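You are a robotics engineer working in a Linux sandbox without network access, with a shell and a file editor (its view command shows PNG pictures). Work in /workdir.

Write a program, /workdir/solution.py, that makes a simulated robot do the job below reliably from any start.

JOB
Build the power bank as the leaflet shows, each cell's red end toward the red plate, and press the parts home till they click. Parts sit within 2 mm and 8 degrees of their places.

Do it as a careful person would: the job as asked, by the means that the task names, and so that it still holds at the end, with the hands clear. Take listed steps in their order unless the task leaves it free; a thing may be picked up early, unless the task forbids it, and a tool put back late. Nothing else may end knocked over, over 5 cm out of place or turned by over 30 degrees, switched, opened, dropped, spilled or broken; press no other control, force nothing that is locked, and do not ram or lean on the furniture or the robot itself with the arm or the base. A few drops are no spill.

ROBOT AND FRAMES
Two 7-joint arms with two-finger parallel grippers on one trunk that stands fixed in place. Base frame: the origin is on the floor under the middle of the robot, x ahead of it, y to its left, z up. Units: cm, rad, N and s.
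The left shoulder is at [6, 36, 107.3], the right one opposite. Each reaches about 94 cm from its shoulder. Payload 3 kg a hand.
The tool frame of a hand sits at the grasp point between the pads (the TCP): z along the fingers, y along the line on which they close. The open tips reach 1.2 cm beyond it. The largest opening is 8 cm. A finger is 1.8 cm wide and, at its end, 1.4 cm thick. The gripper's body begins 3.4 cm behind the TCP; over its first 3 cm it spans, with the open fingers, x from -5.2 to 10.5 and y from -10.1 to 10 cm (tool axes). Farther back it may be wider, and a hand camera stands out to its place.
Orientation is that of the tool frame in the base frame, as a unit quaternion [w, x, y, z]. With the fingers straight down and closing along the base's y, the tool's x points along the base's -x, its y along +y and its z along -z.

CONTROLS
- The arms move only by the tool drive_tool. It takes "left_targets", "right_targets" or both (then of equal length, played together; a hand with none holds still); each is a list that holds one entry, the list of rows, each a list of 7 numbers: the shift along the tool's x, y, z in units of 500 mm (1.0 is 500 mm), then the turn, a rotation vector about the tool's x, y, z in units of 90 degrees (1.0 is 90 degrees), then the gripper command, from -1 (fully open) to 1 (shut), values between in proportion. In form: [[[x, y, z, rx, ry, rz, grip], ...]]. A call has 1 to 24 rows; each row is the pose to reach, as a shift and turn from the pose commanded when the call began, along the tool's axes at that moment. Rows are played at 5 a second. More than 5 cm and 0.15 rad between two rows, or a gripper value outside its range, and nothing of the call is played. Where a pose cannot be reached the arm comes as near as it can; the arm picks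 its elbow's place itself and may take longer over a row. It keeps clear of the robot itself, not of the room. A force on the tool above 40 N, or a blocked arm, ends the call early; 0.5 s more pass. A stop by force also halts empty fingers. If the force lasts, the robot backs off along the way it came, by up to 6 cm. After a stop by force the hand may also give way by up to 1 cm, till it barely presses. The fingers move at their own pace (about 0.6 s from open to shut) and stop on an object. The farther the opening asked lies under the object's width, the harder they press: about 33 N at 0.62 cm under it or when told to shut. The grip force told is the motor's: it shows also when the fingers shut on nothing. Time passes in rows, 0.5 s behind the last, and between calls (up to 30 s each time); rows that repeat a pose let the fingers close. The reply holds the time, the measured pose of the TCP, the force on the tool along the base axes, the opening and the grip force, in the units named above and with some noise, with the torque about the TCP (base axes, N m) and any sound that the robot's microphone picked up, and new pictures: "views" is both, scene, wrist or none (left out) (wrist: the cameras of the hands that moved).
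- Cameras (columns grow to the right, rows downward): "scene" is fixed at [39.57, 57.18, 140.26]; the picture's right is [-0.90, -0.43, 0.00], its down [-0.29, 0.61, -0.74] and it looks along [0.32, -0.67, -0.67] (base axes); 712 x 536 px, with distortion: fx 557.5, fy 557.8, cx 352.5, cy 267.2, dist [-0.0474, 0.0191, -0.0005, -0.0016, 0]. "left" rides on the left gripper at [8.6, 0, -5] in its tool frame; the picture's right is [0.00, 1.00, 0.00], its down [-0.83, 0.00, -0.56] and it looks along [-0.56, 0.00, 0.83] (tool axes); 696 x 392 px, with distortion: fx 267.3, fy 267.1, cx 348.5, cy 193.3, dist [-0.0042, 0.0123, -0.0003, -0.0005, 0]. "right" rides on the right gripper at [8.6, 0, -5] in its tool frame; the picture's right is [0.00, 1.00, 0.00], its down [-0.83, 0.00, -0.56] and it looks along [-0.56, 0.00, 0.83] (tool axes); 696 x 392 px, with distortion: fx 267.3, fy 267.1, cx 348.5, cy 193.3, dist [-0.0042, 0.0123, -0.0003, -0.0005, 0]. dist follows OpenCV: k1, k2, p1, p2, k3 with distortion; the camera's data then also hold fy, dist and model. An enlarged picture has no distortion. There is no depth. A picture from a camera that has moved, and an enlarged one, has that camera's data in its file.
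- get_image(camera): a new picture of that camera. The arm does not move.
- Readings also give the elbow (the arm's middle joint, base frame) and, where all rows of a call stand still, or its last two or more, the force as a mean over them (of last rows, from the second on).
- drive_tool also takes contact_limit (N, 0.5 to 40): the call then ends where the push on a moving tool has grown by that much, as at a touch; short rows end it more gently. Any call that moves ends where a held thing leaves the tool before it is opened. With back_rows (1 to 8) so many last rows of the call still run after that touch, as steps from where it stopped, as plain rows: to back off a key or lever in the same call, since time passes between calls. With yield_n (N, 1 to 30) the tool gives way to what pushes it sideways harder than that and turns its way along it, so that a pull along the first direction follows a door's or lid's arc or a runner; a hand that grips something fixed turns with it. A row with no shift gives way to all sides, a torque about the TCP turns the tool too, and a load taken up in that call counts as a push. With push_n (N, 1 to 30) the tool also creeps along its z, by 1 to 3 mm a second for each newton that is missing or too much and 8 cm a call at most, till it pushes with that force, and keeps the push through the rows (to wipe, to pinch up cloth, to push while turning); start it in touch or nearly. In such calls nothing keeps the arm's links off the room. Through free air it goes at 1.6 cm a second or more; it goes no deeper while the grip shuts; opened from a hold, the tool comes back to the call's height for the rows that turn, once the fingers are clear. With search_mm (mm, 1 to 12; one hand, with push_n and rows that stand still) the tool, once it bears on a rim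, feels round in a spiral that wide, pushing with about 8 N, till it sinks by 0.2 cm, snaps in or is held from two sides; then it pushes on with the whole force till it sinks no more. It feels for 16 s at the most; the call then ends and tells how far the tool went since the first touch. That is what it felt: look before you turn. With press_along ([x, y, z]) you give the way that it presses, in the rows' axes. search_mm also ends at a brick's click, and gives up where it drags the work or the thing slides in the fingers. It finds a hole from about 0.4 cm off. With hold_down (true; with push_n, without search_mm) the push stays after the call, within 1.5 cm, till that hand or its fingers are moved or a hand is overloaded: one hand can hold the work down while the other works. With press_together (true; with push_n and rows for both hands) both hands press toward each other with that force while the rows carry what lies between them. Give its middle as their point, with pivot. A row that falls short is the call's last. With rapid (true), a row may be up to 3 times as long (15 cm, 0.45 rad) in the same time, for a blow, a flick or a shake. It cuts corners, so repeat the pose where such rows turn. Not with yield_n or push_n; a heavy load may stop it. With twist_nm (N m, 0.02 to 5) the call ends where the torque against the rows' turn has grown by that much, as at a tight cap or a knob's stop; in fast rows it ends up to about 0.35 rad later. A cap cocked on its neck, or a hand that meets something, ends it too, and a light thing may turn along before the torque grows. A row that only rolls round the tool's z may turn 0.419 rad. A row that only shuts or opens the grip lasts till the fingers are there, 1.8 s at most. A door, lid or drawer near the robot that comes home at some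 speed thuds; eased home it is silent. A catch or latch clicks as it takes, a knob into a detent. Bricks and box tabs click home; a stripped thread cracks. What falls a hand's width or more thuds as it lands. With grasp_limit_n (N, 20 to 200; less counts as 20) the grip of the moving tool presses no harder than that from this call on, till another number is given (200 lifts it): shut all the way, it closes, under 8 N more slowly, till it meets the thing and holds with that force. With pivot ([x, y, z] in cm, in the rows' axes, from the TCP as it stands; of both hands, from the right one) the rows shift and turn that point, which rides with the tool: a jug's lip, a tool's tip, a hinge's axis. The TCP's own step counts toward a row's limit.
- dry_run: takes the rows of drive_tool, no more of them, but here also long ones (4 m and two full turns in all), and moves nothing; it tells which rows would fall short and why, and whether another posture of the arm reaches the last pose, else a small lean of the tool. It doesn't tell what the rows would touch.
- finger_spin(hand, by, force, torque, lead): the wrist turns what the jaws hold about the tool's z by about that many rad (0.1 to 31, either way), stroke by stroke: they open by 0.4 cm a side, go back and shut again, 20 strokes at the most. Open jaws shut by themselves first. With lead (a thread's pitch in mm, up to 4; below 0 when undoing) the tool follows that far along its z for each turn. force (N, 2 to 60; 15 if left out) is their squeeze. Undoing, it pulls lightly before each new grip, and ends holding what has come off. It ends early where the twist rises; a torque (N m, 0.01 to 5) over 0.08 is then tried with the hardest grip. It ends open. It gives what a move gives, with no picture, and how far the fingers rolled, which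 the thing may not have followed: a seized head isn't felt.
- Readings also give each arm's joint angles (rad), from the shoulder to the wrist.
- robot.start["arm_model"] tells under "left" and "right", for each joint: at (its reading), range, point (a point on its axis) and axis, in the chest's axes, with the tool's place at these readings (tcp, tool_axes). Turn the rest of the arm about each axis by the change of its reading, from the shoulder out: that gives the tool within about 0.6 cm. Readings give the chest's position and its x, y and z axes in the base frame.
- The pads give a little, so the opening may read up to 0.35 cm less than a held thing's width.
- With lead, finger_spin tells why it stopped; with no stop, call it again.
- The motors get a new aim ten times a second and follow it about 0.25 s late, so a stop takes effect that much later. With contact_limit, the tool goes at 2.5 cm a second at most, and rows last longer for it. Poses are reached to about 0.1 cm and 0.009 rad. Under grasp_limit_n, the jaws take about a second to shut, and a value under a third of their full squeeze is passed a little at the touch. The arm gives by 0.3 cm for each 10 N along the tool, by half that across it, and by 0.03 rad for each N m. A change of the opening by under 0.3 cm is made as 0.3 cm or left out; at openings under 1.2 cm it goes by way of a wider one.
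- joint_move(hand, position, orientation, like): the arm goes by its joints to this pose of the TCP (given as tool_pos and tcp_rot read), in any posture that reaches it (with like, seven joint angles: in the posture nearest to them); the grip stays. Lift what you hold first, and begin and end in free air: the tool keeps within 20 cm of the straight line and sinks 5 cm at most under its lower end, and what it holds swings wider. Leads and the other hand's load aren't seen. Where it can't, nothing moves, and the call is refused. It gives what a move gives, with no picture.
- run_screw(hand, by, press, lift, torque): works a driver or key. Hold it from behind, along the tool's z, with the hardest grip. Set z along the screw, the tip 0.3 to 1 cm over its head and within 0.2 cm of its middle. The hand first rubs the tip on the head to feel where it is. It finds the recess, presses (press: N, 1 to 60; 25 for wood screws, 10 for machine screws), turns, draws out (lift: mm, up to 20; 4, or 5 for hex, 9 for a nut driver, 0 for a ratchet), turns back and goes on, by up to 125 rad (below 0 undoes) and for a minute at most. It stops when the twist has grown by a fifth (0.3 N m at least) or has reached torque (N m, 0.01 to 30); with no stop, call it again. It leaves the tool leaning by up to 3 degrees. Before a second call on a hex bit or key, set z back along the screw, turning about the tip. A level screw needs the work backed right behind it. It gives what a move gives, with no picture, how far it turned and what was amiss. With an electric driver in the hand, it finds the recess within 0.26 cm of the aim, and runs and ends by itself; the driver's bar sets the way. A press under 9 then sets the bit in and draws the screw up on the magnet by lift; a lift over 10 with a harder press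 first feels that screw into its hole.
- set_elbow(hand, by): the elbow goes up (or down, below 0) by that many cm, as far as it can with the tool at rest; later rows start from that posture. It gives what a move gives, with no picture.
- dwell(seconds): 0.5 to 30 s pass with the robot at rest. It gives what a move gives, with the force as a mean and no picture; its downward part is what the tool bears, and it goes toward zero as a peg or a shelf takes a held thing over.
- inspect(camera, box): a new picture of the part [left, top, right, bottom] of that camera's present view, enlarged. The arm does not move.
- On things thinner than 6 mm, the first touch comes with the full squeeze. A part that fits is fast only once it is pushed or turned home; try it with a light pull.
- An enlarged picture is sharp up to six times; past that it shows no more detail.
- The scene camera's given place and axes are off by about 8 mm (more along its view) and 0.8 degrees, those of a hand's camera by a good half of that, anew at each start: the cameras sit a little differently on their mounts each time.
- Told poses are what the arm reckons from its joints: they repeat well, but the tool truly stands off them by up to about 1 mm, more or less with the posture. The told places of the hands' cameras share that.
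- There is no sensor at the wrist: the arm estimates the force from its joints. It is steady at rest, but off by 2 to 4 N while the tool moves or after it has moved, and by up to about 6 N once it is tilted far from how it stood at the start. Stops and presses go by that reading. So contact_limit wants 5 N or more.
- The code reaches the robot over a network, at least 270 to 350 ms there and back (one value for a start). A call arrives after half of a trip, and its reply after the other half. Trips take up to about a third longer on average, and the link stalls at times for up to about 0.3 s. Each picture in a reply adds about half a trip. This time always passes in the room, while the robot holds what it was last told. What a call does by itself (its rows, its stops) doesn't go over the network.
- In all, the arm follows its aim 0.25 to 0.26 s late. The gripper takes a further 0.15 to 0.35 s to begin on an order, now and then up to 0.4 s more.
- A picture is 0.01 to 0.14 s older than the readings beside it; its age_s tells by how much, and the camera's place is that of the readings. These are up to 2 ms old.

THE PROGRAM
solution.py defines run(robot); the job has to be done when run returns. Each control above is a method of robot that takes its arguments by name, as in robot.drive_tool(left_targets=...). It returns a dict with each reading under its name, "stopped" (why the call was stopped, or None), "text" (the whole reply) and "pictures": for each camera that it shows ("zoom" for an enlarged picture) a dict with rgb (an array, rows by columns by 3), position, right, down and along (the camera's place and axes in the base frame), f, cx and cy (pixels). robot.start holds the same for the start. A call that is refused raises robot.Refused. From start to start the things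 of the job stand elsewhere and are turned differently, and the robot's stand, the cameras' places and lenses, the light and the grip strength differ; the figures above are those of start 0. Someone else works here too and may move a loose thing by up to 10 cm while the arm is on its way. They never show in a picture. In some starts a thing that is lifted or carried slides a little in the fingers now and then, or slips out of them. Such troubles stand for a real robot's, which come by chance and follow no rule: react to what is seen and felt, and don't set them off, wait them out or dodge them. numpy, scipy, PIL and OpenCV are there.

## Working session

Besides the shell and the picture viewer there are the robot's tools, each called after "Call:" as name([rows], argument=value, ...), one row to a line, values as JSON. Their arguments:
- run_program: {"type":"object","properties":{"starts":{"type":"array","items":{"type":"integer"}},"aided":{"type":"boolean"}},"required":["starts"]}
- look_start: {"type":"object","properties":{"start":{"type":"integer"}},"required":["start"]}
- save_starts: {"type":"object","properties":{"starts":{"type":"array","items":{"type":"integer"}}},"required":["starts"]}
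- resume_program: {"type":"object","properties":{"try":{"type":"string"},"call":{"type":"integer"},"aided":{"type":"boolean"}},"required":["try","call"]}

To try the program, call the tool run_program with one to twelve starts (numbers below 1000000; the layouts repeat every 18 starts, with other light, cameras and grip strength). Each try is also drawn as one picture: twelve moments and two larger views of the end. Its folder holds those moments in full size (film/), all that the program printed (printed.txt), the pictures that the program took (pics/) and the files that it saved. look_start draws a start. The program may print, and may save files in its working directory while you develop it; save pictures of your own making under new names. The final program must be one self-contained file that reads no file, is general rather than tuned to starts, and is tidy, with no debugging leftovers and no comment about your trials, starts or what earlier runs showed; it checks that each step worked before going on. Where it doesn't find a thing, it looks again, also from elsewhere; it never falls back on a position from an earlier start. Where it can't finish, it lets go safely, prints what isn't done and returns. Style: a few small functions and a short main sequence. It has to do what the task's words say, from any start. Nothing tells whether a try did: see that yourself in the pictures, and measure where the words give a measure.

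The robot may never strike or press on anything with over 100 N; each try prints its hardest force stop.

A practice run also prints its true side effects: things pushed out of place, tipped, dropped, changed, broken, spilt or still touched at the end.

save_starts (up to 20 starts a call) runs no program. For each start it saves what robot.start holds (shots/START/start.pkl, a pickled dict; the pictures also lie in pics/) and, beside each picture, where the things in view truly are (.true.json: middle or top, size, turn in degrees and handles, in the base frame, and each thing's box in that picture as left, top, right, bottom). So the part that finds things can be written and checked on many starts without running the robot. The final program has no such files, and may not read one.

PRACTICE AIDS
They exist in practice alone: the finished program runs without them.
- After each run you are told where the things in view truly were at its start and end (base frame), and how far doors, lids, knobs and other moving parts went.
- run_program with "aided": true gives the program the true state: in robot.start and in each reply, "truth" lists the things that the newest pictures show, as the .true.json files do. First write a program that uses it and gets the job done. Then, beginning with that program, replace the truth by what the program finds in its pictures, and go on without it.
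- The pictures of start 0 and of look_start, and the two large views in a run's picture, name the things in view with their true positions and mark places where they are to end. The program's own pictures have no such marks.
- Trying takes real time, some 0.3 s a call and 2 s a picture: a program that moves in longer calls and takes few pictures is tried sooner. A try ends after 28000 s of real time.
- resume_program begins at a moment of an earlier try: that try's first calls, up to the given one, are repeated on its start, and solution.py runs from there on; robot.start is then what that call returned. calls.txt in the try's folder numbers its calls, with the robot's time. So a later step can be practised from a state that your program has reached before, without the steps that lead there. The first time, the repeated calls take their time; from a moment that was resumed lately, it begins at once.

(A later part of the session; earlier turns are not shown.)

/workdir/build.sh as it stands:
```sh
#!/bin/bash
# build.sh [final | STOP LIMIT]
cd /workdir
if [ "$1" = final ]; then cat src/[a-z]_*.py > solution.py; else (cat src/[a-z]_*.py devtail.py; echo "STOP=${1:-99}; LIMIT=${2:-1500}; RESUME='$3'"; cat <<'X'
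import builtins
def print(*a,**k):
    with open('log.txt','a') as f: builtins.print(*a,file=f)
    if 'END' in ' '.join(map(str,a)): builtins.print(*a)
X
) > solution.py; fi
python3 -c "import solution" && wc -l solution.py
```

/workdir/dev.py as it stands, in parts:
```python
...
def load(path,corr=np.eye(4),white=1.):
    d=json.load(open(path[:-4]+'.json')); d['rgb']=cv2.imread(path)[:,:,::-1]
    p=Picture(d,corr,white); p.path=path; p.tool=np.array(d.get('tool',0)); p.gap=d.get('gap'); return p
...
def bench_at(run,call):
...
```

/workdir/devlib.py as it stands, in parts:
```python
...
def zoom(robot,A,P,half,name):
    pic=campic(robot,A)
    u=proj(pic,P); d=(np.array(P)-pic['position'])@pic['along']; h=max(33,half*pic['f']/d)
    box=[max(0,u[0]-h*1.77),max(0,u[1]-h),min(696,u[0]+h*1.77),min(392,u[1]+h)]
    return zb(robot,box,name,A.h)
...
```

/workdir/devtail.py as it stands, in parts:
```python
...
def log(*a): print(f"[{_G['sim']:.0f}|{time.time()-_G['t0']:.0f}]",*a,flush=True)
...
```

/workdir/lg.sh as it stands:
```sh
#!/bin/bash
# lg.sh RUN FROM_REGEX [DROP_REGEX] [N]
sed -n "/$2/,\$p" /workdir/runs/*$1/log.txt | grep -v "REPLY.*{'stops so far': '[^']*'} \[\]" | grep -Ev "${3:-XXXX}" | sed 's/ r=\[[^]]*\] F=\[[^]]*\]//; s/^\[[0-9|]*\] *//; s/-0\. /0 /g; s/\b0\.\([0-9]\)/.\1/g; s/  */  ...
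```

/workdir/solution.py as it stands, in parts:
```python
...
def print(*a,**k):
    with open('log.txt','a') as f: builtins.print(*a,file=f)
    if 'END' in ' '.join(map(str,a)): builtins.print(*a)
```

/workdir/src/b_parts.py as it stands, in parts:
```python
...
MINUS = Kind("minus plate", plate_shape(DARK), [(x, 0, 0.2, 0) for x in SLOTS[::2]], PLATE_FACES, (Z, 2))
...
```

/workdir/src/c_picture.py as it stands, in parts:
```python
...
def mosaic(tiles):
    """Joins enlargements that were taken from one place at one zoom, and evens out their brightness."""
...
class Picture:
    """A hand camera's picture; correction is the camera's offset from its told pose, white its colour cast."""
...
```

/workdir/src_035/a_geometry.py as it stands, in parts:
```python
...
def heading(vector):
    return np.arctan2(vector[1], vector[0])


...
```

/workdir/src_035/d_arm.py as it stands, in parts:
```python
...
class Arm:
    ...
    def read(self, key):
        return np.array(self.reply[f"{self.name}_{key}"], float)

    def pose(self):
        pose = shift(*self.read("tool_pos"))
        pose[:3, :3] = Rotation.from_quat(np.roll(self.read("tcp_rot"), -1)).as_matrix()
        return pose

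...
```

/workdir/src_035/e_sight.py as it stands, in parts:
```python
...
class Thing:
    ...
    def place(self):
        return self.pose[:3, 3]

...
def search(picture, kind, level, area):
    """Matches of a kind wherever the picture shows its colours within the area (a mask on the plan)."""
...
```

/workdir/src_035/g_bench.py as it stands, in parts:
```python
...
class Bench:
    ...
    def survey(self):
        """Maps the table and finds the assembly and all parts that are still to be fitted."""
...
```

```bash
cd /workdir; ./lg.sh 43_start160 "PART lid" "unwind|track|press_home" 45 | cut -c1-125; ./build.sh 6 4500 /workdir/runs/037_start166/b183.pkl
```

```text
PART lid 14 call 743
examine(.86) up=[0 -.01 1.] lid p[175, 176] s=.74 dw=[.03 -.07 -.03] r=[-.9 -.3 .1] 
plan lid at [38.4 -17.59 75.85] right cost=2.0 w=5 g=[-.13 0 .98] pitch=[7. 8.] drop=.0 goal=[59.71 6.63 76.63] up=1.00 (.1s)
pick lid p[177] s=.84 dw=[0 -.02 -.01] r=[.2 .1 0] 
feel <genexpr> #754 from [.1 .04 1.79] end [-.06 -.03 -.04] gap=5.54
held lid p[178] s=.67 dw=[.03 -.04 -.02] r=[.4 -.2 0.] 
held lid p[179] s=.74 dw=[-.03 0 0] r=[.1 -.3 0.] 
feel lower #764 from [-.03 .03 1.84] end [.02 -.06 .09] gap=4.92
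seated lid p[180, 181] s=.82 dw=[-.01 -.05 0] r=[1.5 0. 0] 
REPLY 777 None {'heard': 'snap'} []
press #778 F=[6.5, 14.6, 18.8, 1.0] moved [.01 0. -.03]
seated lid p[182, 183] s=.84 dw=[0. -.01 0.] r=[.8 -.1 0] 
PART button 15 call 783
examine(.88) up=[0. 0. 1.] button p[184, 185] s=.87 dw=[0 -.05 .03] r=[.2 -.1 -.1] 
plan button at [65.89 -25.35 76.26] right cost=8.2 w=1.2 g=[0 0 1.07] pitch=[0 -0.] drop=.2 goal=[66.39 7.15 77.63] up=1.00 (
pick button p[186] s=.83 dw=[-.03 -.06 .01] r=[0 0 -0.] 
feel <genexpr> #791 from [.03 .05 1.77] end [-.04 -.05 .02] gap=1.8
held button p[187] s=.60 dw=[-.01 .01 0.] r=[.2 -.2 0] 
held button p[188] s=.58 dw=[0. -.01 0] r=[.1 0 0.] 
feel lower #803 from [-.08 .02 .28] end [.06 .01 -.04] gap=1.06
seated button p[189, 190] s=.88 dw=[.02 -.04 .03] r=[1.8 -1.5 -.3] 
REPLY 818 None {'heard': 'snap'} []
press #819 F=[7.0, 14.5, 18.9, .8] moved [-.06 -.07 -.08]
seated button p[191, 192] s=.87 dw=[0 -.01 .06] r=[2.1 -1.6 0] 
PART window 16 call 824
examine(.65) up=[.01 0 1.] window p[193, 194] s=.68 dw=[0. -.06 .02] r=[-.2 -.6 -.4] 
plan window at [65.4 -19.74 76.12] right cost=7.5 w=1.6 g=[0 0 1.02] pitch=[0 -0.] drop=.3 goal=[65.58 9.3 77.55] up=1.00 (.8
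pick window p[195] s=.64 dw=[.01 0. .04] r=[-.7 0. .6] 
feel <genexpr> #833 from [-.03 -.02 1.71] end [.02 .01 .02] gap=2.16
held window p[196] s=.23 dw=[-.03 .03 0.] r=[.1 0 -.2] 
held window p[197] s=.25 dw=[.02 .01 0.] r=[-.1 -.2 0] 
feel lower #842 from [.01 .01 .21] end [0. .01 .03] gap=1.46
seated window p[198, 199] s=.56 dw=[-.02 -.02 .01] r=[-.2 -.9 -.6] 
REPLY 852 None {'heard': 'snap'} []
press #853 F=[6.3, -.1] moved [-.02 -.07 -.05]
seated window p[200, 201] s=.64 dw=[-.01 0 .05] r=[-.2 -.8 -.9] 
END fitted 17 MB 257
1747 solution.py
```

Call:
resume_program(try="036_start166", call=211)

```text
start 166: the program ran to its end; ended at 724 s after 118 calls; force stops 0; side effects: none; picture: runs/044_start166/film.png
truly, at the start (base frame, cm): power bank case middle [56.2, 4.3, 73.8], turned 3.0 degrees; minus plate middle [57.3, 22.3, 74.8], turned -86.0 degrees; plus plate middle [57.7, 18.1, 74.8], turned -86.0 degrees; minus plate middle [58.0, 13.9, 74.8], turned -86.0 degrees; cell cradle middle [52.7, -7.2, 74.0], turned -114.0 degrees; lithium cell middle [54.8, 32.5, 74.4], turned 94.0 degrees; cell cradle middle [43.7, -12.4, 74.0], turned -61.0 degrees; lithium cell middle [36.5, 12.6, 74.8], turned 3.0 degrees; lithium cell middle [52.0, 23.4, 74.8], turned -73.0 degrees; control board middle [48.4, -21.3, 75.1], turned -83.0 degrees; cell clamp middle [39.9, -5.1, 74.0], turned -24.0 degrees; cell clamp middle [59.6, -6.5, 74.0], turned 43.0 degrees; charge meter middle [64.6, -7.1, 74.1], turned 97.0 degrees; switch block middle [43.4, 3.7, 73.9], turned 84.0 degrees; power bank lid middle [36.8, -19.3, 74.4], turned -83.0 degrees; meter window middle [61.0, -18.9, 74.7], turned -83.0 degrees
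truly, at the end (base frame, cm): power bank case middle [56.3, 4.4, 73.8], turned 3.0 degrees; minus plate middle [61.4, 4.6, 74.6], turned 3.0 degrees; plus plate middle [54.5, 4.2, 74.6], turned -177.0 degrees; minus plate middle [47.7, 4.0, 74.7], turned -177.0 degrees; cell cradle middle [51.1, 4.1, 74.2], turned -177.0 degrees; lithium cell middle [51.1, 2.9, 74.7], turned 3.0 degrees; lithium cell middle [54.8, 32.5, 74.4], turned 94.0 degrees; cell cradle middle [57.9, 4.4, 74.2], turned -177.0 degrees; lithium cell middle [36.5, 12.6, 74.8], turned 3.0 degrees; lithium cell middle [51.9, 23.4, 74.8], turned -74.0 degrees; control board middle [48.4, -21.3, 75.1], turned -83.0 degrees; cell clamp middle [39.9, -5.1, 74.0], turned -24.0 degrees; cell clamp middle [59.6, -6.5, 74.0], turned 43.0 degrees; charge meter middle [64.6, -7.1, 74.1], turned 97.0 degrees; switch block middle [43.4, 3.7, 73.9], turned 84.0 degrees; power bank lid middle [36.8, -19.3, 74.4], turned -83.0 degrees
[723|219] END fitted 6 MB 179
```

```bash
cd /workdir && ./lg.sh 44_start166 "PART minus" "unwind|track|press_home" 20 | cut -c1-150; cat > t_sv166.py <<'E'
# offline survey on the final run's overview tiles
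from dev import *
b=bench_at('37_start166',183)
d='runs/036_start166/pics/'
n=lambda f:int(f.split('/')[-1].split('_')[0])
fs=[f for f in sorted(glob.glob(d+'*zoom.json'),key=n) if 238<n(f)<313]
groups={}
for f in fs:
    j=json.load(open(f))
    if j['position'][2]>102: j['rgb']=cv2.imread(f[:-4]+'png')[:,:,::-1]; groups.setdefault(tuple(np.round(np.array(j['position'])/2)),[]).append(j)
G=[g for g in groups.values()]; print([len(g) for g in G])
for part in (G[:4],G[4:8]):
    pics=[Picture(mosaic(g),b.arms[k//2].correction,b.arms[k//2].white) for k,g in enumerate(part)]
    b.overview=lambda:pics; b.survey(); print([(t.place.round(1),round(t.score,2),t.pose[2,2].round(1)) for t in b.candidates[MINUS][:5]])
E
python3 t_sv166.py
```

```text
PART minus plate 3 call 185
examine(.80) up=[0 .01 1.] minus plate p[39, 40] s=.81 dw=[.7 -2.28 -.02] r=[.6 .1 12.6] 
plan minus plate at [58.03 20.14 74.82] left cost=8.1 w=4.26 g=[0 0. 1.15] pitch=[0 -0.] drop=.0 goal=[61.26 4.61 74.65] up=1.00 (.9s)
pick minus plate p[41] s=.82 dw=[.02 .04 .01] r=[-.2 -.2 -.2] 
feel <genexpr> #194 from [-.05 -.03 1.86] end [.03 -.01 -.05] gap=4.9
held minus plate p[42] s=.82 dw=[-.02 .04 -.01] r=[-.2 0. -.1] 
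held minus plate p[43] s=.79 dw=[-.01 -.01 0] r=[0. 0 -.1] 
feel lower #206 from [-.03 0 .79] end [-.03 .04 .01] gap=4.21
press #218 F=[7.9, 16.5, 21.8, 23.8, .4] moved [0. -.03 .01]
seated minus plate p[44, 45] s=.80 dw=[-.03 -.01 .05] r=[1.4 -2.4 .8] 
PART plus plate 4 call 223
examine(.80) up=[.01 -.01 1.] plus plate p[46, 47] s=.80 dw=[.13 -.03 0] r=[-.2 -.5 -.1] 
plan plus plate at [57.76 18.19 74.85] left cost=2.1 w=.24 g=[0 0 1.65] pitch=[0 -0.] drop=.0 goal=[54.62 4.41 74.63] up=1.00 (.3s)
pick plus plate p[48] s=.74 dw=[-.07 -.02 .01] r=[-.1 .2 .3] 
feel <genexpr> #231 from [-.01 -.08 1.86] end [.01 .07 -.01] gap=.78
held plus plate p[49] s=.81 dw=[.03 -.01 -.39] r=[.1 .2 -.2] 
held plus plate p[50] s=.79 dw=[.02 -.01 0.] r=[.1 0. 0] 
feel lower #243 from [-.01 .02 .83] end [.01 -.02 -.08] gap=.12
press #253 F=[8.6, 18.2, 22.5, 24.7, 1.7] moved [-.05 -.01 -.02]
seated plus plate p[51, 52] s=.82 dw=[.01 -.03 .05] r=[.2 -.2 .4] 
[4, 4, 4, 4, 4, 4, 4, 4]
[(array([57.3, 22.4, 74.8]), np.float64(0.8), np.float64(1.0)), (array([57.9, 14. , 74.9]), np.float64(0.55), np.float64(1.0))]
[(array([57.3, 22.4, 74.8]), np.float64(0.8), np.float64(1.0)), (array([57.9, 14. , 74.9]), np.float64(0.55), np.float64(1.0))]
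```

```bash
cd /workdir && sed -i 's/^d=.runs/b.tried+=[copy.copy(t) for t in b.racked if t.kind is MINUS]\n&/' t_sv166.py && python3 t_sv166.py; rm -rf src_045; cp -r src src_045; ./build.sh 99 4500
```

```text
[4, 4, 4, 4, 4, 4, 4, 4]
[(array([58.1, 20.2, 74.4]), np.float64(0.71), np.float64(1.0)), (array([56. , 32.1, 74.5]), np.float64(0.71), np.float64(1.0)), (array([65.3,  5.4, 74.4]), np.float64(0.61), np.float64(1.0)), (array([60.5, 37.4, 74.4]), np.float64(0.61), np.float64(1.0)), (array([ 50.3, -20.6,  74.5]), np.float64(0.6), np.float64(1.0))]
[(array([58. , 20.3, 74.5]), np.float64(0.77), np.float64(1.0)), (array([ 53.7, -16.4,  74.4]), np.float64(0.77), np.float64(1.0)), (array([ 60.5, -15.5,  74.4]), np.float64(0.65), np.float64(1.0)), (array([65.4,  5.4, 74.4]), np.float64(0.65), np.float64(1.0)), (array([ 44.4, -24.4,  74.5]), np.float64(0.62), np.float64(1.0))]
1747 solution.py
```

Call:
run_program(starts=[168,169,170,171,172,173,174,175])

```text
start 168: the program ran to its end; ended at 1736 s after 732 calls; force stops 0; side effects: none; picture: runs/045_start168/film.png
truly, at the start (base frame, cm): power bank case middle [58.9, 1.7, 74.0], turned -89.0 degrees; minus plate middle [67.7, 26.1, 75.0], turned -86.0 degrees; plus plate middle [68.0, 21.9, 75.0], turned -86.0 degrees; minus plate middle [68.2, 17.7, 75.0], turned -86.0 degrees; cell cradle middle [46.6, 6.0, 74.1], turned -90.0 degrees; lithium cell middle [44.5, 26.2, 74.9], turned 96.0 degrees; lithium cell middle [57.1, 36.7, 74.5], turned -15.0 degrees; cell cradle middle [70.2, 8.6, 74.1], turned 167.0 degrees; lithium cell middle [67.6, 36.8, 74.5], turned 6.0 degrees; lithium cell middle [53.6, 30.9, 74.5], turned -31.0 degrees; control board middle [57.9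, -14.3, 75.3], turned -88.0 degrees; cell clamp middle [71.3, -1.9, 74.2], turned 96.0 degrees; cell clamp middle [66.9, 2.9, 74.2], turned -90.0 degrees; charge meter middle [71.2, -3.8, 74.7], turned -83.0 degrees; switch block middle [52.6, 6.4, 74.1], turned 6.0 degrees; power bank lid middle [46.4, -12.7, 74.5], turned -80.0 degrees
truly, at the end (base frame, cm): power bank case middle [59.2, 2.4, 74.0], turned -88.0 degrees; minus plate middle [59.4, -2.6, 74.8], turned -89.0 degrees; plus plate middle [59.2, 4.2, 74.8], turned -88.0 degrees; minus plate middle [59.0, 11.1, 74.8], turned -88.0 degrees; cell cradle middle [59.3, 0.8, 74.3], turned -88.0 degrees; lithium cell middle [60.1, 7.7, 74.9], turned -89.0 degrees; lithium cell middle [58.2, 0.8, 74.9], turned 92.0 degrees; cell cradle middle [59.1, 7.6, 74.3], turned 92.0 degrees; lithium cell middle [60.4, 0.8, 74.9], turned 92.0 degrees; lithium cell middle [58.0, 7.6, 74.9], turned -89.0 degrees; control board middle [59.5, -4.8, 74.4], turned -88.0 degrees; cell clamp middle [59.1, 7.7, 75.5], turned 91.0 degrees; cell clamp middle [59.3, 0.8, 75.5], turned -90.0 degrees; charge meter middle [60.0, -4.1, 75.1], turned -90.0 degrees; switch block middle [58.1, -4.1, 75.1], turned 91.0 degrees; power bank lid middle [59.2, 2.4, 75.3], turned -88.0 degrees
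[1736|1656] END fitted 17 MB 453

start 169: the program ran to its end; ended at 1221 s after 563 calls; force stops 0; side effects: pb cell3 on the floor; picture: runs/045_start169/film.png
truly, at the start (base frame, cm): power bank case middle [60.5, -6.1, 74.3], turned -95.0 degrees; minus plate middle [67.5, 18.1, 75.2], turned -92.0 degrees; plus plate middle [67.4, 13.9, 75.2], turned -92.0 degrees; minus plate middle [67.3, 9.7, 75.2], turned -92.0 degrees; cell cradle middle [51.2, -1.4, 74.4], turned 83.0 degrees; lithium cell middle [63.9, 24.6, 74.8], turned -150.0 degrees; lithium cell middle [70.4, 1.1, 74.8], turned 147.0 degrees; cell cradle middle [67.5, -6.5, 74.4], turned -110.0 degrees; lithium cell middle [56.5, 25.5, 74.8], turned 4.0 degrees; lithium cell middle [47.7, 14.8, 75.2], turned 153.0 degrees; control board middle [55.5, -23.1, 75.5], turned -100.0 degrees; cell clamp middle [74.0, -9.0, 74.4], turned 95.0 degrees; cell clamp middle [74.5, -15.8, 74.4], turned 158.0 degrees; charge meter middle [56.5, -1.1, 74.5], turned -91.0 degrees; switch block middle [58.2, -30.5, 74.8], turned -29.0 degrees; power bank lid middle [45.2, -14.8, 74.8], turned -82.0 degrees
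truly, at the end (base frame, cm): power bank case middle [60.5, -6.3, 74.3], turned -95.0 degrees; minus plate middle [60.1, -11.4, 75.0], turned -95.0 degrees; plus plate middle [60.7, -4.5, 75.0], turned -95.0 degrees; minus plate middle [61.4, 2.3, 75.0], turned -95.0 degrees; cell cradle middle [60.4, -8.0, 74.6], turned 85.0 degrees; lithium cell middle [60.0, -1.0, 75.1], turned -95.0 degrees; lithium cell middle [62.1, -1.2, 75.1], turned -95.0 degrees; cell cradle middle [61.0, -1.1, 74.6], turned -95.0 degrees; lithium cell middle [59.3, -7.8, 75.1], turned 85.0 degrees; lithium cell middle [81.6, -49.9, 0.8], turned 136.0 degrees; control board middle [55.5, -23.1, 75.5], turned -100.0 degrees; cell clamp middle [74.0, -9.0, 74.4], turned 95.0 degrees; cell clamp middle [74.5, -15.8, 74.4], turned 158.0 degrees; charge meter middle [56.5, -1.1, 74.5], turned -91.0 degrees; switch block middle [58.2, -30.5, 74.8], turned -29.0 degrees; power bank lid middle [45.2, -14.8, 74.8], turned -82.0 degrees
[1221|1102] END fitted 8 MB 448

start 170: the program ran to its end; ended at 1749 s after 743 calls; force stops 1, the hardest at 40 N; side effects: none; picture: runs/045_start170/film.png
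truly, at the start (base frame, cm): power bank case middle [52.5, 10.9, 74.9], turned -93.0 degrees; minus plate middle [57.7, 34.1, 75.8], turned -88.0 degrees; plus plate middle [57.9, 29.9, 75.8], turned -88.0 degrees; minus plate middle [58.0, 25.7, 75.8], turned -88.0 degrees; cell cradle middle [63.0, 3.6, 75.0], turned 0.0 degrees; lithium cell middle [60.4, 43.1, 75.4], turned 7.0 degrees; lithium cell middle [64.2, 18.2, 75.4], turned -123.0 degrees; cell cradle middle [41.9, 7.5, 75.0], turned -91.0 degrees; lithium cell middle [51.8, 45.8, 75.4], turned -78.0 degrees; lithium cell middle [36.0, 16.6, 75.4], turned 146.0 degrees; control board middle [50.5, -5.1, 76.1], turned -86.0 degrees; cell clamp middle [67.9, 6.9, 75.0], turned 169.0 degrees; cell clamp middle [61.2, 11.0, 75.0], turned -64.0 degrees; charge meter middle [54.3, -16.3, 75.1], turned -94.0 degrees; switch block middle [40.6, 7.3, 75.4], turned 0.0 degrees; power bank lid middle [37.6, -6.8, 75.4], turned -96.0 degrees
truly, at the end (base frame, cm): power bank case middle [52.4, 10.9, 74.9], turned -90.0 degrees; minus plate middle [52.4, 5.8, 75.6], turned -90.0 degrees; plus plate middle [52.4, 12.7, 75.6], turned -90.0 degrees; minus plate middle [52.4, 19.5, 75.6], turned -90.0 degrees; cell cradle middle [52.4, 16.1, 75.2], turned 90.0 degrees; lithium cell middle [51.4, 9.2, 75.7], turned 90.0 degrees; lithium cell middle [53.5, 16.2, 75.7], turned -91.0 degrees; lithium cell middle [51.3, 16.1, 75.7], turned -90.0 degrees; control board middle [52.4, 3.6, 75.2], turned -90.0 degrees; cell clamp middle [52.4, 9.2, 76.3], turned 90.0 degrees; cell clamp middle [52.4, 16.1, 76.3], turned -92.0 degrees; power bank lid middle [52.4, 10.9, 76.2], turned -90.0 degrees; meter window middle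 [53.1, 4.4, 77.2], turned -89.0 degrees; button cap middle [50.9, 4.4, 77.2], turned -56.0 degrees; cell board middle [47.4, 29.6, 75.0], turned -88.0 degrees; small phone battery middle [59.9, 64.7, 75.8], turned -86.0 degrees
[1749|1604] END fitted 17 MB 468

start 171: the program ran to its end; ended at 1761 s after 722 calls; force stops 0; side effects: none; picture: runs/045_start171/film.png
truly, at the start (base frame, cm): power bank case middle [60.4, -14.7, 73.6], turned -95.0 degrees; minus plate middle [71.8, 10.2, 74.6], turned -95.0 degrees; plus plate middle [71.4, 6.0, 74.6], turned -95.0 degrees; minus plate middle [71.1, 1.8, 74.6], turned -95.0 degrees; cell cradle middle [53.6, -4.6, 73.8], turned 128.0 degrees; lithium cell middle [70.8, 17.8, 74.2], turned -63.0 degrees; lithium cell middle [55.5, 22.4, 74.2], turned 64.0 degrees; cell cradle middle [72.0, -18.1, 73.8], turned 90.0 degrees; lithium cell middle [80.5, 12.6, 74.2], turned 63.0 degrees; lithium cell middle [61.2, 16.0, 74.4], turned 106.0 degrees; control board middle [56.8, -31.3, 74.9], turned -92.0 degrees; cell clamp middle [69.4, -6.0, 73.8], turned -11.0 degrees; cell clamp middle [51.8, -13.2, 73.8], turned -110.0 degrees; charge meter middle [69.9, -12.7, 73.9], turned 86.0 degrees; switch block middle [73.9, -10.8, 73.7], turned 135.0 degrees; power bank lid middle [46.5, -27.0, 74.2], turned -109.0 degrees
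truly, at the end (base frame, cm): power bank case middle [60.5, -14.5, 73.6], turned -93.0 degrees; minus plate middle [60.2, -19.6, 74.4], turned -93.0 degrees; plus plate middle [60.6, -12.7, 74.4], turned -93.0 degrees; minus plate middle [61.0, -5.9, 74.4], turned -93.0 degrees; cell cradle middle [60.4, -16.2, 74.0], turned 87.0 degrees; lithium cell middle [61.5, -16.1, 74.5], turned 87.0 degrees; lithium cell middle [59.8, -9.3, 74.5], turned -93.0 degrees; cell cradle middle [60.9, -9.3, 74.0], turned 87.0 degrees; lithium cell middle [61.9, -9.4, 74.5], turned -93.0 degrees; lithium cell middle [59.4, -16.0, 74.5], turned 86.0 degrees; cell clamp middle [60.8, -9.3, 75.1], turned 87.0 degrees; cell clamp middle [60.5, -16.1, 75.1], turned -94.0 degrees; charge meter middle [60.8, -21.0, 74.7], turned 85.0 degrees; switch block middle [58.9, -20.9, 74.7], turned -93.0 degrees; power bank lid middle [60.5, -14.5, 75.0], turned -94.0 degrees; meter window middle [60.8, -21.1, 75.9], turned -94.0 degrees
[1760|1653] END fitted 17 MB 418

start 172: the program ran to its end; ended at 1783 s after 732 calls; force stops 0; side effects: none; picture: runs/045_start172/film.png
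truly, at the start (base frame, cm): power bank case middle [53.3, 9.2, 73.7], turned 177.0 degrees; minus plate middle [62.7, 25.1, 74.7], turned -88.0 degrees; plus plate middle [62.8, 20.9, 74.7], turned -88.0 degrees; minus plate middle [62.9, 16.7, 74.7], turned -88.0 degrees; cell cradle middle [61.4, -4.9, 73.8], turned 120.0 degrees; lithium cell middle [47.4, -1.3, 74.2], turned -86.0 degrees; lithium cell middle [45.8, 26.7, 74.6], turned 109.0 degrees; cell cradle middle [53.3, -3.4, 73.8], turned -28.0 degrees; lithium cell middle [71.5, 28.4, 74.2], turned -93.0 degrees; lithium cell middle [37.3, 28.7, 74.4], turned 108.0 degrees; control board middle [52.5, -15.9, 75.0], turned -88.0 degrees; cell clamp middle [68.9, 8.3, 73.9], turned -102.0 degrees; cell clamp middle [61.3, 34.9, 73.9], turned -37.0 degrees; charge meter middle [55.5, 2.5, 74.0], turned -169.0 degrees; switch block middle [68.9, 12.0, 73.8], turned 70.0 degrees; power bank lid middle [41.6, -14.8, 74.2], turned 91.0 degrees
truly, at the end (base frame, cm): power bank case middle [53.4, 9.1, 73.7], turned 178.0 degrees; minus plate middle [48.3, 9.2, 74.5], turned 178.0 degrees; plus plate middle [55.2, 9.0, 74.5], turned 178.0 degrees; minus plate middle [62.1, 8.8, 74.5], turned 178.0 degrees; cell cradle middle [58.6, 8.9, 74.0], turned -2.0 degrees; lithium cell middle [58.5, 7.8, 74.6], turned 178.0 degrees; lithium cell middle [58.6, 10.0, 74.6], turned 178.0 degrees; cell cradle middle [51.8, 9.1, 74.0], turned -2.0 degrees; lithium cell middle [51.8, 10.2, 74.6], turned -2.0 degrees; lithium cell middle [51.7, 8.0, 74.6], turned -2.0 degrees; control board middle [46.2, 9.3, 74.1], turned 178.0 degrees; cell clamp middle [51.8, 9.1, 75.1], turned 178.0 degrees; cell clamp middle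 [58.6, 8.9, 75.1], turned -3.0 degrees; charge meter middle [46.9, 8.7, 74.8], turned 178.0 degrees; switch block middle [47.0, 10.6, 74.8], turned -2.0 degrees; power bank lid middle [53.4, 9.1, 75.0], turned 178.0 degrees
[1783|1635] END fitted 17 MB 435

start 173: the program ran to its end; ended at 1741 s after 744 calls; force stops 0; side effects: none; picture: runs/045_start173/film.png
truly, at the start (base frame, cm): power bank case middle [69.1, -1.4, 75.1], turned -85.0 degrees; minus plate middle [74.8, 24.0, 76.1], turned -86.0 degrees; plus plate middle [75.1, 19.9, 76.1], turned -86.0 degrees; minus plate middle [75.4, 15.7, 76.1], turned -86.0 degrees; cell cradle middle [72.9, 36.1, 75.2], turned -49.0 degrees; lithium cell middle [60.5, 16.9, 76.0], turned 64.0 degrees; lithium cell middle [51.9, -1.3, 75.6], turned 132.0 degrees; cell cradle middle [60.6, -3.4, 75.2], turned -153.0 degrees; lithium cell middle [57.4, 26.3, 75.9], turned 49.0 degrees; lithium cell middle [85.4, 25.6, 75.6], turned 13.0 degrees; control board middle [66.7, -18.0, 76.4], turned -89.0 degrees; cell clamp middle [78.9, 2.5, 75.3], turned -173.0 degrees; cell clamp middle [60.0, 4.5, 75.3], turned -86.0 degrees; charge meter middle [61.7, -10.2, 75.4], turned 167.0 degrees; switch block middle [79.8, -24.5, 75.6], turned 43.0 degrees; power bank lid middle [54.8, -18.9, 75.6], turned -87.0 degrees
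truly, at the end (base frame, cm): power bank case middle [69.0, -1.3, 75.1], turned -85.0 degrees; minus plate middle [69.5, -6.3, 75.9], turned -85.0 degrees; plus plate middle [68.9, 0.5, 75.9], turned -85.0 degrees; minus plate middle [68.3, 7.3, 75.9], turned -85.0 degrees; cell cradle middle [69.2, -2.9, 75.4], turned -85.0 degrees; lithium cell middle [70.3, -2.8, 76.0], turned 96.0 degrees; lithium cell middle [69.6, 4.0, 76.0], turned -85.0 degrees; cell cradle middle [68.6, 3.9, 75.4], turned -85.0 degrees; lithium cell middle [67.5, 3.8, 76.0], turned -85.0 degrees; lithium cell middle [68.1, -3.0, 76.0], turned 95.0 degrees; control board middle [69.7, -8.5, 75.5], turned -85.0 degrees; cell clamp middle [69.2, -2.9, 76.6], turned 95.0 degrees; cell clamp middle [68.6, 3.9, 76.6], turned -86.0 degrees; charge meter middle [70.2, -7.7, 76.2], turned 93.0 degrees; switch block middle [68.3, -7.9, 76.2], turned 97.0 degrees; power bank lid middle [69.0, -1.3, 76.4], turned -85.0 degrees
[1740|1639] END fitted 17 MB 423

start 174: the program ran to its end; ended at 1697 s after 713 calls; force stops 0; side effects: none; picture: runs/045_start174/film.png
truly, at the start (base frame, cm): power bank case middle [63.7, -2.9, 73.7], turned -90.0 degrees; minus plate middle [73.0, 19.9, 74.7], turned -90.0 degrees; plus plate middle [73.0, 15.7, 74.7], turned -90.0 degrees; minus plate middle [73.0, 11.5, 74.7], turned -90.0 degrees; cell cradle middle [54.5, 3.1, 73.9], turned 125.0 degrees; lithium cell middle [48.5, 18.2, 74.7], turned -135.0 degrees; lithium cell middle [59.6, 16.2, 74.7], turned -58.0 degrees; cell cradle middle [48.9, -4.5, 73.9], turned -16.0 degrees; lithium cell middle [64.1, 30.5, 74.3], turned 31.0 degrees; lithium cell middle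 [60.4, 23.7, 74.5], turned 40.0 degrees; control board middle [61.6, -24.1, 75.0], turned -99.0 degrees; cell clamp middle [73.0, -2.3, 73.9], turned 174.0 degrees; cell clamp middle [58.0, -16.0, 73.9], turned -133.0 degrees; charge meter middle [58.9, 9.6, 74.4], turned -127.0 degrees; switch block middle [65.6, -15.3, 73.8], turned -43.0 degrees; power bank lid middle [48.3, -18.7, 74.3], turned -92.0 degrees
truly, at the end (base frame, cm): power bank case middle [63.8, -3.1, 73.7], turned -91.0 degrees; minus plate middle [63.7, -8.2, 74.5], turned -90.0 degrees; plus plate middle [63.8, -1.3, 74.5], turned -91.0 degrees; minus plate middle [63.9, 5.5, 74.5], turned -91.0 degrees; cell cradle middle [63.8, -4.7, 74.1], turned 89.0 degrees; lithium cell middle [62.7, -4.8, 74.6], turned 90.0 degrees; lithium cell middle [64.9, -4.7, 74.6], turned 90.0 degrees; cell cradle middle [63.8, 2.1, 74.1], turned -90.0 degrees; lithium cell middle [64.9, 2.1, 74.6], turned -90.0 degrees; lithium cell middle [62.7, 2.2, 74.6], turned -90.0 degrees; cell clamp middle [63.8, -4.8, 75.2], turned -91.0 degrees; cell clamp middle [63.8, 2.1, 75.2], turned -90.0 degrees; charge meter middle [64.3, -9.6, 74.8], turned 88.0 degrees; switch block middle [62.4, -9.6, 74.8], turned 91.0 degrees; power bank lid middle [63.8, -3.1, 75.1], turned -91.0 degrees; meter window middle [64.4, -9.7, 76.0], turned -91.0 degrees
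[1696|1608] END fitted 17 MB 404

start 175: the program ran to its end; ended at 1710 s after 723 calls; force stops 1, the hardest at 40 N; side effects: none; picture: runs/045_start175/film.png
truly, at the start (base frame, cm): power bank case middle [67.5, 3.5, 75.1], turned -92.0 degrees; minus plate middle [76.6, 27.0, 76.0], turned -92.0 degrees; plus plate middle [76.4, 22.8, 76.0], turned -92.0 degrees; minus plate middle [76.2, 18.6, 76.0], turned -92.0 degrees; cell cradle middle [79.6, -1.5, 75.2], turned 123.0 degrees; lithium cell middle [74.4, 12.1, 75.6], turned 7.0 degrees; lithium cell middle [63.5, 37.4, 75.6], turned 13.0 degrees; cell cradle middle [59.6, -3.4, 75.2], turned -126.0 degrees; lithium cell middle [71.8, 39.8, 75.6], turned 78.0 degrees; lithium cell middle [73.4, 31.0, 75.6], turned -175.0 degrees; control board middle [62.2, -13.2, 76.3], turned -99.0 degrees; cell clamp middle [84.7, 15.3, 75.2], turned 98.0 degrees; cell clamp middle [79.6, 6.5, 75.2], turned 81.0 degrees; charge meter middle [73.1, -3.7, 75.3], turned 55.0 degrees; switch block middle [67.7, 7.7, 75.4], turned 164.0 degrees; power bank lid middle [50.8, -6.4, 75.6], turned -94.0 degrees
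truly, at the end (base frame, cm): power bank case middle [67.5, 3.6, 75.1], turned -91.0 degrees; minus plate middle [67.4, -1.4, 75.8], turned -91.0 degrees; plus plate middle [67.5, 5.4, 75.8], turned -91.0 degrees; minus plate middle [67.6, 12.3, 75.8], turned -91.0 degrees; cell cradle middle [67.5, 2.0, 75.4], turned 89.0 degrees; lithium cell middle [66.5, 8.9, 75.9], turned -91.0 degrees; lithium cell middle [66.4, 2.0, 75.9], turned 89.0 degrees; cell cradle middle [67.6, 8.9, 75.4], turned -91.0 degrees; lithium cell middle [68.7, 8.8, 75.9], turned -91.0 degrees; lithium cell middle [68.6, 2.0, 75.9], turned 89.0 degrees; control board middle [67.4, -3.6, 75.4], turned -91.0 degrees; cell clamp middle [67.5, 2.0, 76.5], turned 89.0 degrees; cell clamp middle [67.6, 8.9, 76.5], turned 88.0 degrees; charge meter middle [68.0, -2.9, 76.1], turned 88.0 degrees; switch block middle [66.1, -2.9, 76.1], turned 90.0 degrees; power bank lid middle [67.5, 3.6, 76.4], turned -91.0 degrees
[1710|1593] END fitted 17 MB 423
```

```bash
cd /workdir; python3 an.py 045_ | cut -c1-260 | grep -v ': >[a-z.0-9]*; $'; F='s/^\[[0-9|]*\] *//; s/-0\. /0 /g; s/\b0\.\([0-9]\)/.\1/g; s/  */ /g; s/\[ /[/g; s/ \]/]/g'; grep -B8 -A3 "left the tool" runs/045_start169/log.txt | sed "$F" | cut -c1-170; for s in 170 175; do grep -B3 -A4 "passed its limit" runs/045_start$s/log.txt | grep -v track | sed "$F" | cut -c1-150; done
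```

```text
045_start168 
  boar11#453: lower@.29; lower@.29; 
  mete13#548: >met.00; >met.97; 
  lid14#617: lower@.25; lower@.24; lower@.22; 
  wind16#697: [1736|1656] END fitted 17 MB 453
045_start169 
  cell5#230: !!left arm was stopped: stopped in row 14 (left hand): held thing left tool; ; 
  cell8#378: !!left arm was stopped: stopped in row 8 (left hand): held thing left tool; c; 
  cell8#415: !!no cell was found; 
  cell8#439: !!no cell was found; 
  cell8#463: !!no cell was found; 
  cell8#487: !!no cell was found; 
  cell8#512: !!no cell was found; 
  cell8#536: !!no cell was found; 
  cell8#560: !!no cell was found; !!1 x cell, 2 x clamp, 1 x board, 1 x switch, 1 x meter, 1 x lid, 1 x button,; [1221|1102] END fitted 8 MB 448
045_start170 
  cell7#320: pick p69 s.01 d.1; !!cell is not where it was; 
  wind16#706: [1749|1604] END fitted 17 MB 468
045_start171 
  wind16#684: [1760|1653] END fitted 17 MB 418
045_start172 
  cell5#239: held p53 d.26 r1 e9.00; 
  cell6#272: held p60 d.27 r1 e9.00; 
  swit12#492: >swi.00; >swi.97; 
  wind16#692: [1783|1635] END fitted 17 MB 435
045_start173 
  minu2#132: lower@.53; seated p34 s.80 d.06 r5; 
  plus4#206: lower@.6; 
  swit12#502: >swi.00; >swi.97; 
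  wind16#702: [1740|1639] END fitted 17 MB 423
045_start174 
  plus4#199: lower@.48; OFFSET .18 p[49]; 
  wind16#674: pick p147 s.46 d.1; [1696|1608] END fitted 17 MB 404
045_start175 
  minu2#155: lower@.57; 
  wind16#681: pick p147 s.49 d.1; [1710|1593] END fitted 17 MB 423
track case p[48] s=.84 dw=[.05 0 .01] r=[0 -.1 -.1] 
track case p[49] s=.85 dw=[-.09 -.05 .01] r=[0. 0. -.1] 
seated plus plate p[48, 49] s=.85 dw=[-.03 .01 .02] r=[.5 -.4 .2] 
PART cell 5 call 230
examine(.94) up=[0. 0. 1.] cell p[50, 51] s=.89 dw=[.09 .05 -.02] r=[.1 -.1 .1] 
plan cell at [56.43 25.53 74.75] left cost=6.3 w=6.5 g=[0 0 1.45] pitch=[0. -0.] drop=.8 goal=[59.85 -.95 75.11] up=1.00 (2.8s)
pick cell p[52] s=.94 dw=[0. .05 .02] r=[0. -.1 .1] 
feel <genexpr> #238 from [-.05 -.04 1.76] end [.04 .03 .03] r=[-.2 .2 -.2] F=[1.3 .5 1.3] gap=7.1
REPLY 241 stopped in row 14 (left hand): the held thing left the tool; the commanded pose {} []
Trying again: the left arm was stopped: stopped in row 14 (left hand): the held thing left the tool; the commanded pose is now the measured one
SURVEY p 56 level 73.84 case [60.51 -6.22 74.24] lid .89@45,-15 | cell .94@64,25 .87@70,1 .85@60,12 .80@48,15 | cradle .36@58,23 | board .72@56,-23 .47@89,11 | clamp .94@
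PART cell 5 call 267
examine(.94) up=[0 0. 1.] cell p[57, 58] s=.92 dw=[.12 .03 .24] r=[.1 .1 0] 
--
track case p[76] s=.81 dw=[-.13 .03 0.] r=[.1 0. .2] 
track case p[77] s=.82 dw=[0 -.07 -.01] r=[0 0 -.1] 
seated cell p[76, 77] s=.95 dw=[0 -.01 0.] r=[-.2 0 .1] 
PART cell 8 call 378
examine(.80) up=[0 0 1.] cell p[78, 79] s=.96 dw=[.06 .07 .19] r=[0 .1 -.2] 
plan cell at [47.63 14.82 75.15] left cost=6.7 w=6.5 g=[0 0 1.45] pitch=[0. -0.] drop=.9 goal=[61.41 -8.05 75.1] up=1.00 (6.9s)
pick cell p[80] s=.96 dw=[.07 .06 .05] r=[0 -.2 -.1] 
feel <genexpr> #386 from [-.06 0. 1.75] end [.01 -.03 .08] r=[0. -.1 .3] F=[1.5 1.1 1.4] gap=7.07
REPLY 389 stopped in row 8 (left hand): the held thing left the tool; the commanded pose i {} []
REPLY 390 None {'heard': 'thud, thud'} []
Trying again: the left arm was stopped: stopped in row 8 (left hand): the held thing left the tool; the commanded pose is now the measured one
SURVEY p 84 level 73.84 case [60.57 -6.41 74.24] lid .87@45,-15 | cell | cradle .36@58,23 | board .76@56,-23 .33@57,1 | clamp .87@74,-9 .83@74,-16 | minus plate | plus pl
PART cell 8 call 415
Trying again: no cell was found
feel lower #237 from [0. -.02 .88] end [-.01 .03 0] r=[-.2 -.2 -.1] F=[1.9 .6 2.3] gap=.1
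feel press_home #242 from [0 -.02 1.5] end [-.04 -.01 .03] r=[-.2 0. .4] F=[1. .1 .5] gap=.0
feel press_home #243 from [-.04 -.01 1.23] end [.04 .01 .78] r=[-.2 0. .4] F=[1.5 .8 2.6] gap=.0
REPLY 247 stopped in row 3 (left hand): the force on the tool passed its limit at 40 N (th {} []
press #247 F=[10.6, 21.6, 24.1, 1.6] moved [-.04 -.06 -.01]
seated plus plate p[51, 52] s=.79 dw=[.01 0. .03] r=[0. .2 .6] 
feel lower #99 from [-.02 0. .86] end [-.04 .01 .01] r=[-.1 -.2 -.2] F=[0. -.1 .7] gap=.2
feel press_home #103 from [-.05 0 1.47] end [-.02 .02 .07] r=[0 -.3 .2] F=[.8 -1.2 0.] gap=.0
REPLY 104 stopped in row 9 (left hand): the force on the tool passed its limit at 40 N (th {} []
feel press_home #104 from [-.02 .02 1.27] end [.06 -.02 .73] r=[-.1 .1 .2] F=[1.1 -1. -.1] gap=.0
press #109 F=[6.8, 17.0, 21.5, 24.0, 1.1] moved [.03 .01 0.]
```

```bash
cd /workdir && cat > t_drop.py <<'E'
from dev import *
import re
for d in sorted(glob.glob('runs/0*_start*')):
    if int(d[5:8])<20 or not os.path.exists(d+'/log.txt'): continue
    L=open(d+'/log.txt').read().split('\n'); ev=[]; plan=None; drops=[]
    for i,l in enumerate(L):
        if '  plan' in l and 'none' not in l: plan=l
        m=re.search(r'held (.*) p\[.*dw=\[(.*?)\]',l)
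        if m and float(m[2].split()[2])<-.06: ev.append(f'{m[1][:4]}{float(m[2].split()[2]):.2f}')
        m=re.search(r'REPLY (\d+) stopped in row (\d+).*left the tool',l)
        if m:
            k=re.search(r'plan (.*) at \[(.*?)\]',plan); ev.append(f'OUT:{k[1][:4]}r{m[2]}')
            if k[1]=='cell' and os.path.exists(d+'/q.txt'):
                q={int(x.split()[0]):re.findall(r'\[.*?\]',x) for x in open(d+'/q.txt')}; n=int(m[1])
                a,b=np.array(json.loads(q[n-1][2])),np.array(json.loads(q[n][2])); R=Rotation.from_quat(np.roll(json.loads(q[n][3]),-1)).as_matrix()
                sv=next((x for x in L[i:] if 'SURVEY' in x),'')
                drops.append(f"   from {a.round()} stop {b.round()} axis {np.degrees(heading(R[:,1]))%180:.0f} way {np.degrees(heading(b-a))%180:.0f} -> {re.search(r'cell[^|]*',sv)[0]}")
    if ev: print(d[5:],*ev); [print(x) for x in drops]
E
python3 t_drop.py
```

```text
020_start101 cell-0.24
020_start105 minu-0.39
020_start78 OUT:cellr4 cell-0.13 OUT:windr15
020_start85 clam-0.13 OUT:boarr8 OUT:windr6
020_start92 plus-0.26 cell-0.11 clam-0.11 wind-0.14
020_start93 cell-0.12 cell-0.12 cell-0.10 clam-0.13 clam-0.12 swit-0.11
020_start95 clam-0.10
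022_start101 cell-0.26
022_start104 cell-0.11
022_start105 minu-0.13 cell-0.12
022_start108 crad-0.47 cell-0.12 swit-0.25
022_start91 cell-0.12 cell-0.10
024_start106 crad-0.27 cell-0.13 OUT:switr14 OUT:lidr4
024_start108 cell-0.12 clam-0.27
024_start85 swit-0.11 OUT:lidr6
024_start91 plus-0.39 cell-0.11
028_start128 cell-0.12 cell-0.11 clam-0.12
028_start129 cell-0.12 swit-0.12
028_start131 clam-0.11
028_start134 clam-0.11 swit-0.11
028_start135 cell-0.11
029_start130 OUT:windr4 OUT:windr13 OUT:windr5 OUT:windr9
029_start136 OUT:cellr9
   from [46. 27. 79.] stop [52. 17. 81.] axis 143 way 123 -> cell 0.85@37,29 0.78@50,20 0.65@72,28 
029_start137 cell-0.09
029_start138 cell-0.11 clam-0.10 swit-0.12
029_start141 cell-0.13
029_start143 cell-0.14 OUT:cellr6 OUT:windr9
   from [67.  6. 82.] stop [67.  6. 80.] axis 100 way 14 -> cell 0.91@85,30 0.87@50,5 0.86@67,35 0.53@67,6 
030_start144 cell-0.11 cell-0.11
030_start145 cell-0.11
030_start146 clam-0.07
030_start147 cell-0.11 cell-0.12 swit-0.25 lid-0.10
030_start148 plus-0.13 OUT:meter11
030_start150 cell-0.12 OUT:windr3
030_start151 clam-0.11
037_start165 cell-0.10 cell-0.12 OUT:clamr3
037_start166 minu-0.12 plus-0.13 OUT:cellr5 cell-0.25
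   from [32. 19. 78.] stop [32. 19. 81.] axis 42 way 138 -> cell 0.84@52,23 0.75@36,13 0.58@55,33 
037_start167 cell-0.12
044_start166 plus-0.39
045_start168 minu-0.13 clam-0.11
045_start169 OUT:cellr14 OUT:cellr8
   from [56. 26. 78.] stop [59.  7. 81.] axis 116 way 97 -> cell 0.94@64,25 0.87@70,1 0.85@60,12 0.80@48,15 
   from [48. 15. 79.] stop [53.  6. 81.] axis 126 way 121 -> cell  
045_start171 clam-0.12
045_start172 cell-0.25 cell-0.27
045_start173 cell-0.12
```

```bash
cd /workdir && awk '$1>=387 && $1<=391' runs/045_start169/q.txt | sed 's/\[[^]]*\] //; s/\[[^]]*\] //'; cat > solution.py <<'E'
def run(robot):
    print({k: v for k, v in robot.start.items() if 'left' in k and 'joint' not in k and 'stop' not in k or 'time' in k or 'heard' in k})
    for k in range(5):
        r = robot.get_image(camera='scene')
        print(r.get('time_s'), [(t['centre']) for t in r.get('truth', []) if 'lithium' in t['name']])
E
```

```text
387 drive_tool left [47.73, 14.87, 76.63] [-0.001, 0.853, 0.522, -0.002] 885.0
388 drive_tool left [47.73, 14.82, 78.66] [-0.001, 0.853, 0.522, -0.002] 887.1
389 drive_tool left [53.08, 6.0, 80.9] [-0.001, 0.95, 0.312, -0.001] 890.2
390 drive_tool left [53.08, 6.0, 80.91] [-0.001, 0.95, 0.313, -0.001] 892.7
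391 drive_tool left [53.04, 6.01, 83.94] [-0.001, 0.95, 0.313, -0.001] 894.6
```

Call:
resume_program(try="045_start169", call=389, aided=true)

```text
start 169: the program ran to its end; ended at 893 s after 5 calls; force stops 0; side effects: pb cell3 on the floor; picture: runs/046_start169/film.png
truly, at the start (base frame, cm): power bank case middle [60.5, -6.1, 74.3], turned -95.0 degrees; minus plate middle [67.5, 18.1, 75.2], turned -92.0 degrees; plus plate middle [67.4, 13.9, 75.2], turned -92.0 degrees; minus plate middle [67.3, 9.7, 75.2], turned -92.0 degrees; cell cradle middle [51.2, -1.4, 74.4], turned 83.0 degrees; lithium cell middle [63.9, 24.6, 74.8], turned -150.0 degrees; lithium cell middle [70.4, 1.1, 74.8], turned 147.0 degrees; cell cradle middle [67.5, -6.5, 74.4], turned -110.0 degrees; lithium cell middle [56.5, 25.5, 74.8], turned 4.0 degrees; lithium cell middle [47.7, 14.8, 75.2], turned 153.0 degrees; control board middle [55.5, -23.1, 75.5], turned -100.0 degrees; cell clamp middle [74.0, -9.0, 74.4], turned 95.0 degrees; cell clamp middle [74.5, -15.8, 74.4], turned 158.0 degrees; charge meter middle [56.5, -1.1, 74.5], turned -91.0 degrees; switch block middle [58.2, -30.5, 74.8], turned -29.0 degrees; power bank lid middle [45.2, -14.8, 74.8], turned -82.0 degrees
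truly, at the end (base frame, cm): power bank case middle [60.5, -6.3, 74.3], turned -95.0 degrees; minus plate middle [60.1, -11.4, 75.0], turned -95.0 degrees; plus plate middle [60.7, -4.5, 75.0], turned -95.0 degrees; minus plate middle [61.4, 2.3, 75.0], turned -95.0 degrees; cell cradle middle [60.4, -8.0, 74.6], turned 85.0 degrees; lithium cell middle [60.0, -1.0, 75.1], turned -95.0 degrees; lithium cell middle [62.1, -1.2, 75.1], turned -95.0 degrees; cell cradle middle [61.0, -1.1, 74.6], turned -95.0 degrees; lithium cell middle [59.3, -7.8, 75.1], turned 85.0 degrees; lithium cell middle [81.6, -49.9, 0.8], turned 136.0 degrees; control board middle [55.5, -23.1, 75.5], turned -100.0 degrees; cell clamp middle [74.0, -9.0, 74.4], turned 95.0 degrees; cell clamp middle [74.5, -15.8, 74.4], turned 158.0 degrees; charge meter middle [56.5, -1.1, 74.5], turned -91.0 degrees; switch block middle [58.2, -30.5, 74.8], turned -29.0 degrees; power bank lid middle [45.2, -14.8, 74.8], turned -82.0 degrees
{'time_s': 890.2, 'left_tool_pos': [53.08, 5.99, 80.92], 'left_tcp_rot': [-0.001, 0.95, 0.312, -0.001], 'left_contact_force': [1.2, -0.6, 1.5], 'left_moment': [0.03, 0.11, -0.11], 'left_finger_gap': 0.0, 'left_gripper_force': 31.7, 'left_elbow': [28.81, 31.79, 130.29]}
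None [[60.0, -1.0, 75.1], [62.1, -1.2, 75.1], [59.3, -7.8, 75.1], [32.2, 0.3, 7.4]]
None [[60.0, -1.0, 75.1], [62.1, -1.2, 75.1], [59.3, -7.8, 75.1], [71.2, -41.1, 6.6]]
None [[60.0, -1.0, 75.1], [62.1, -1.2, 75.1], [59.3, -7.8, 75.1], [81.6, -50.5, 1.7]]
None [[60.0, -1.0, 75.1], [62.1, -1.2, 75.1], [59.3, -7.8, 75.1], [81.6, -49.9, 0.8]]
None [[60.0, -1.0, 75.1], [62.1, -1.2, 75.1], [59.3, -7.8, 75.1], [81.6, -49.9, 0.8]]
```

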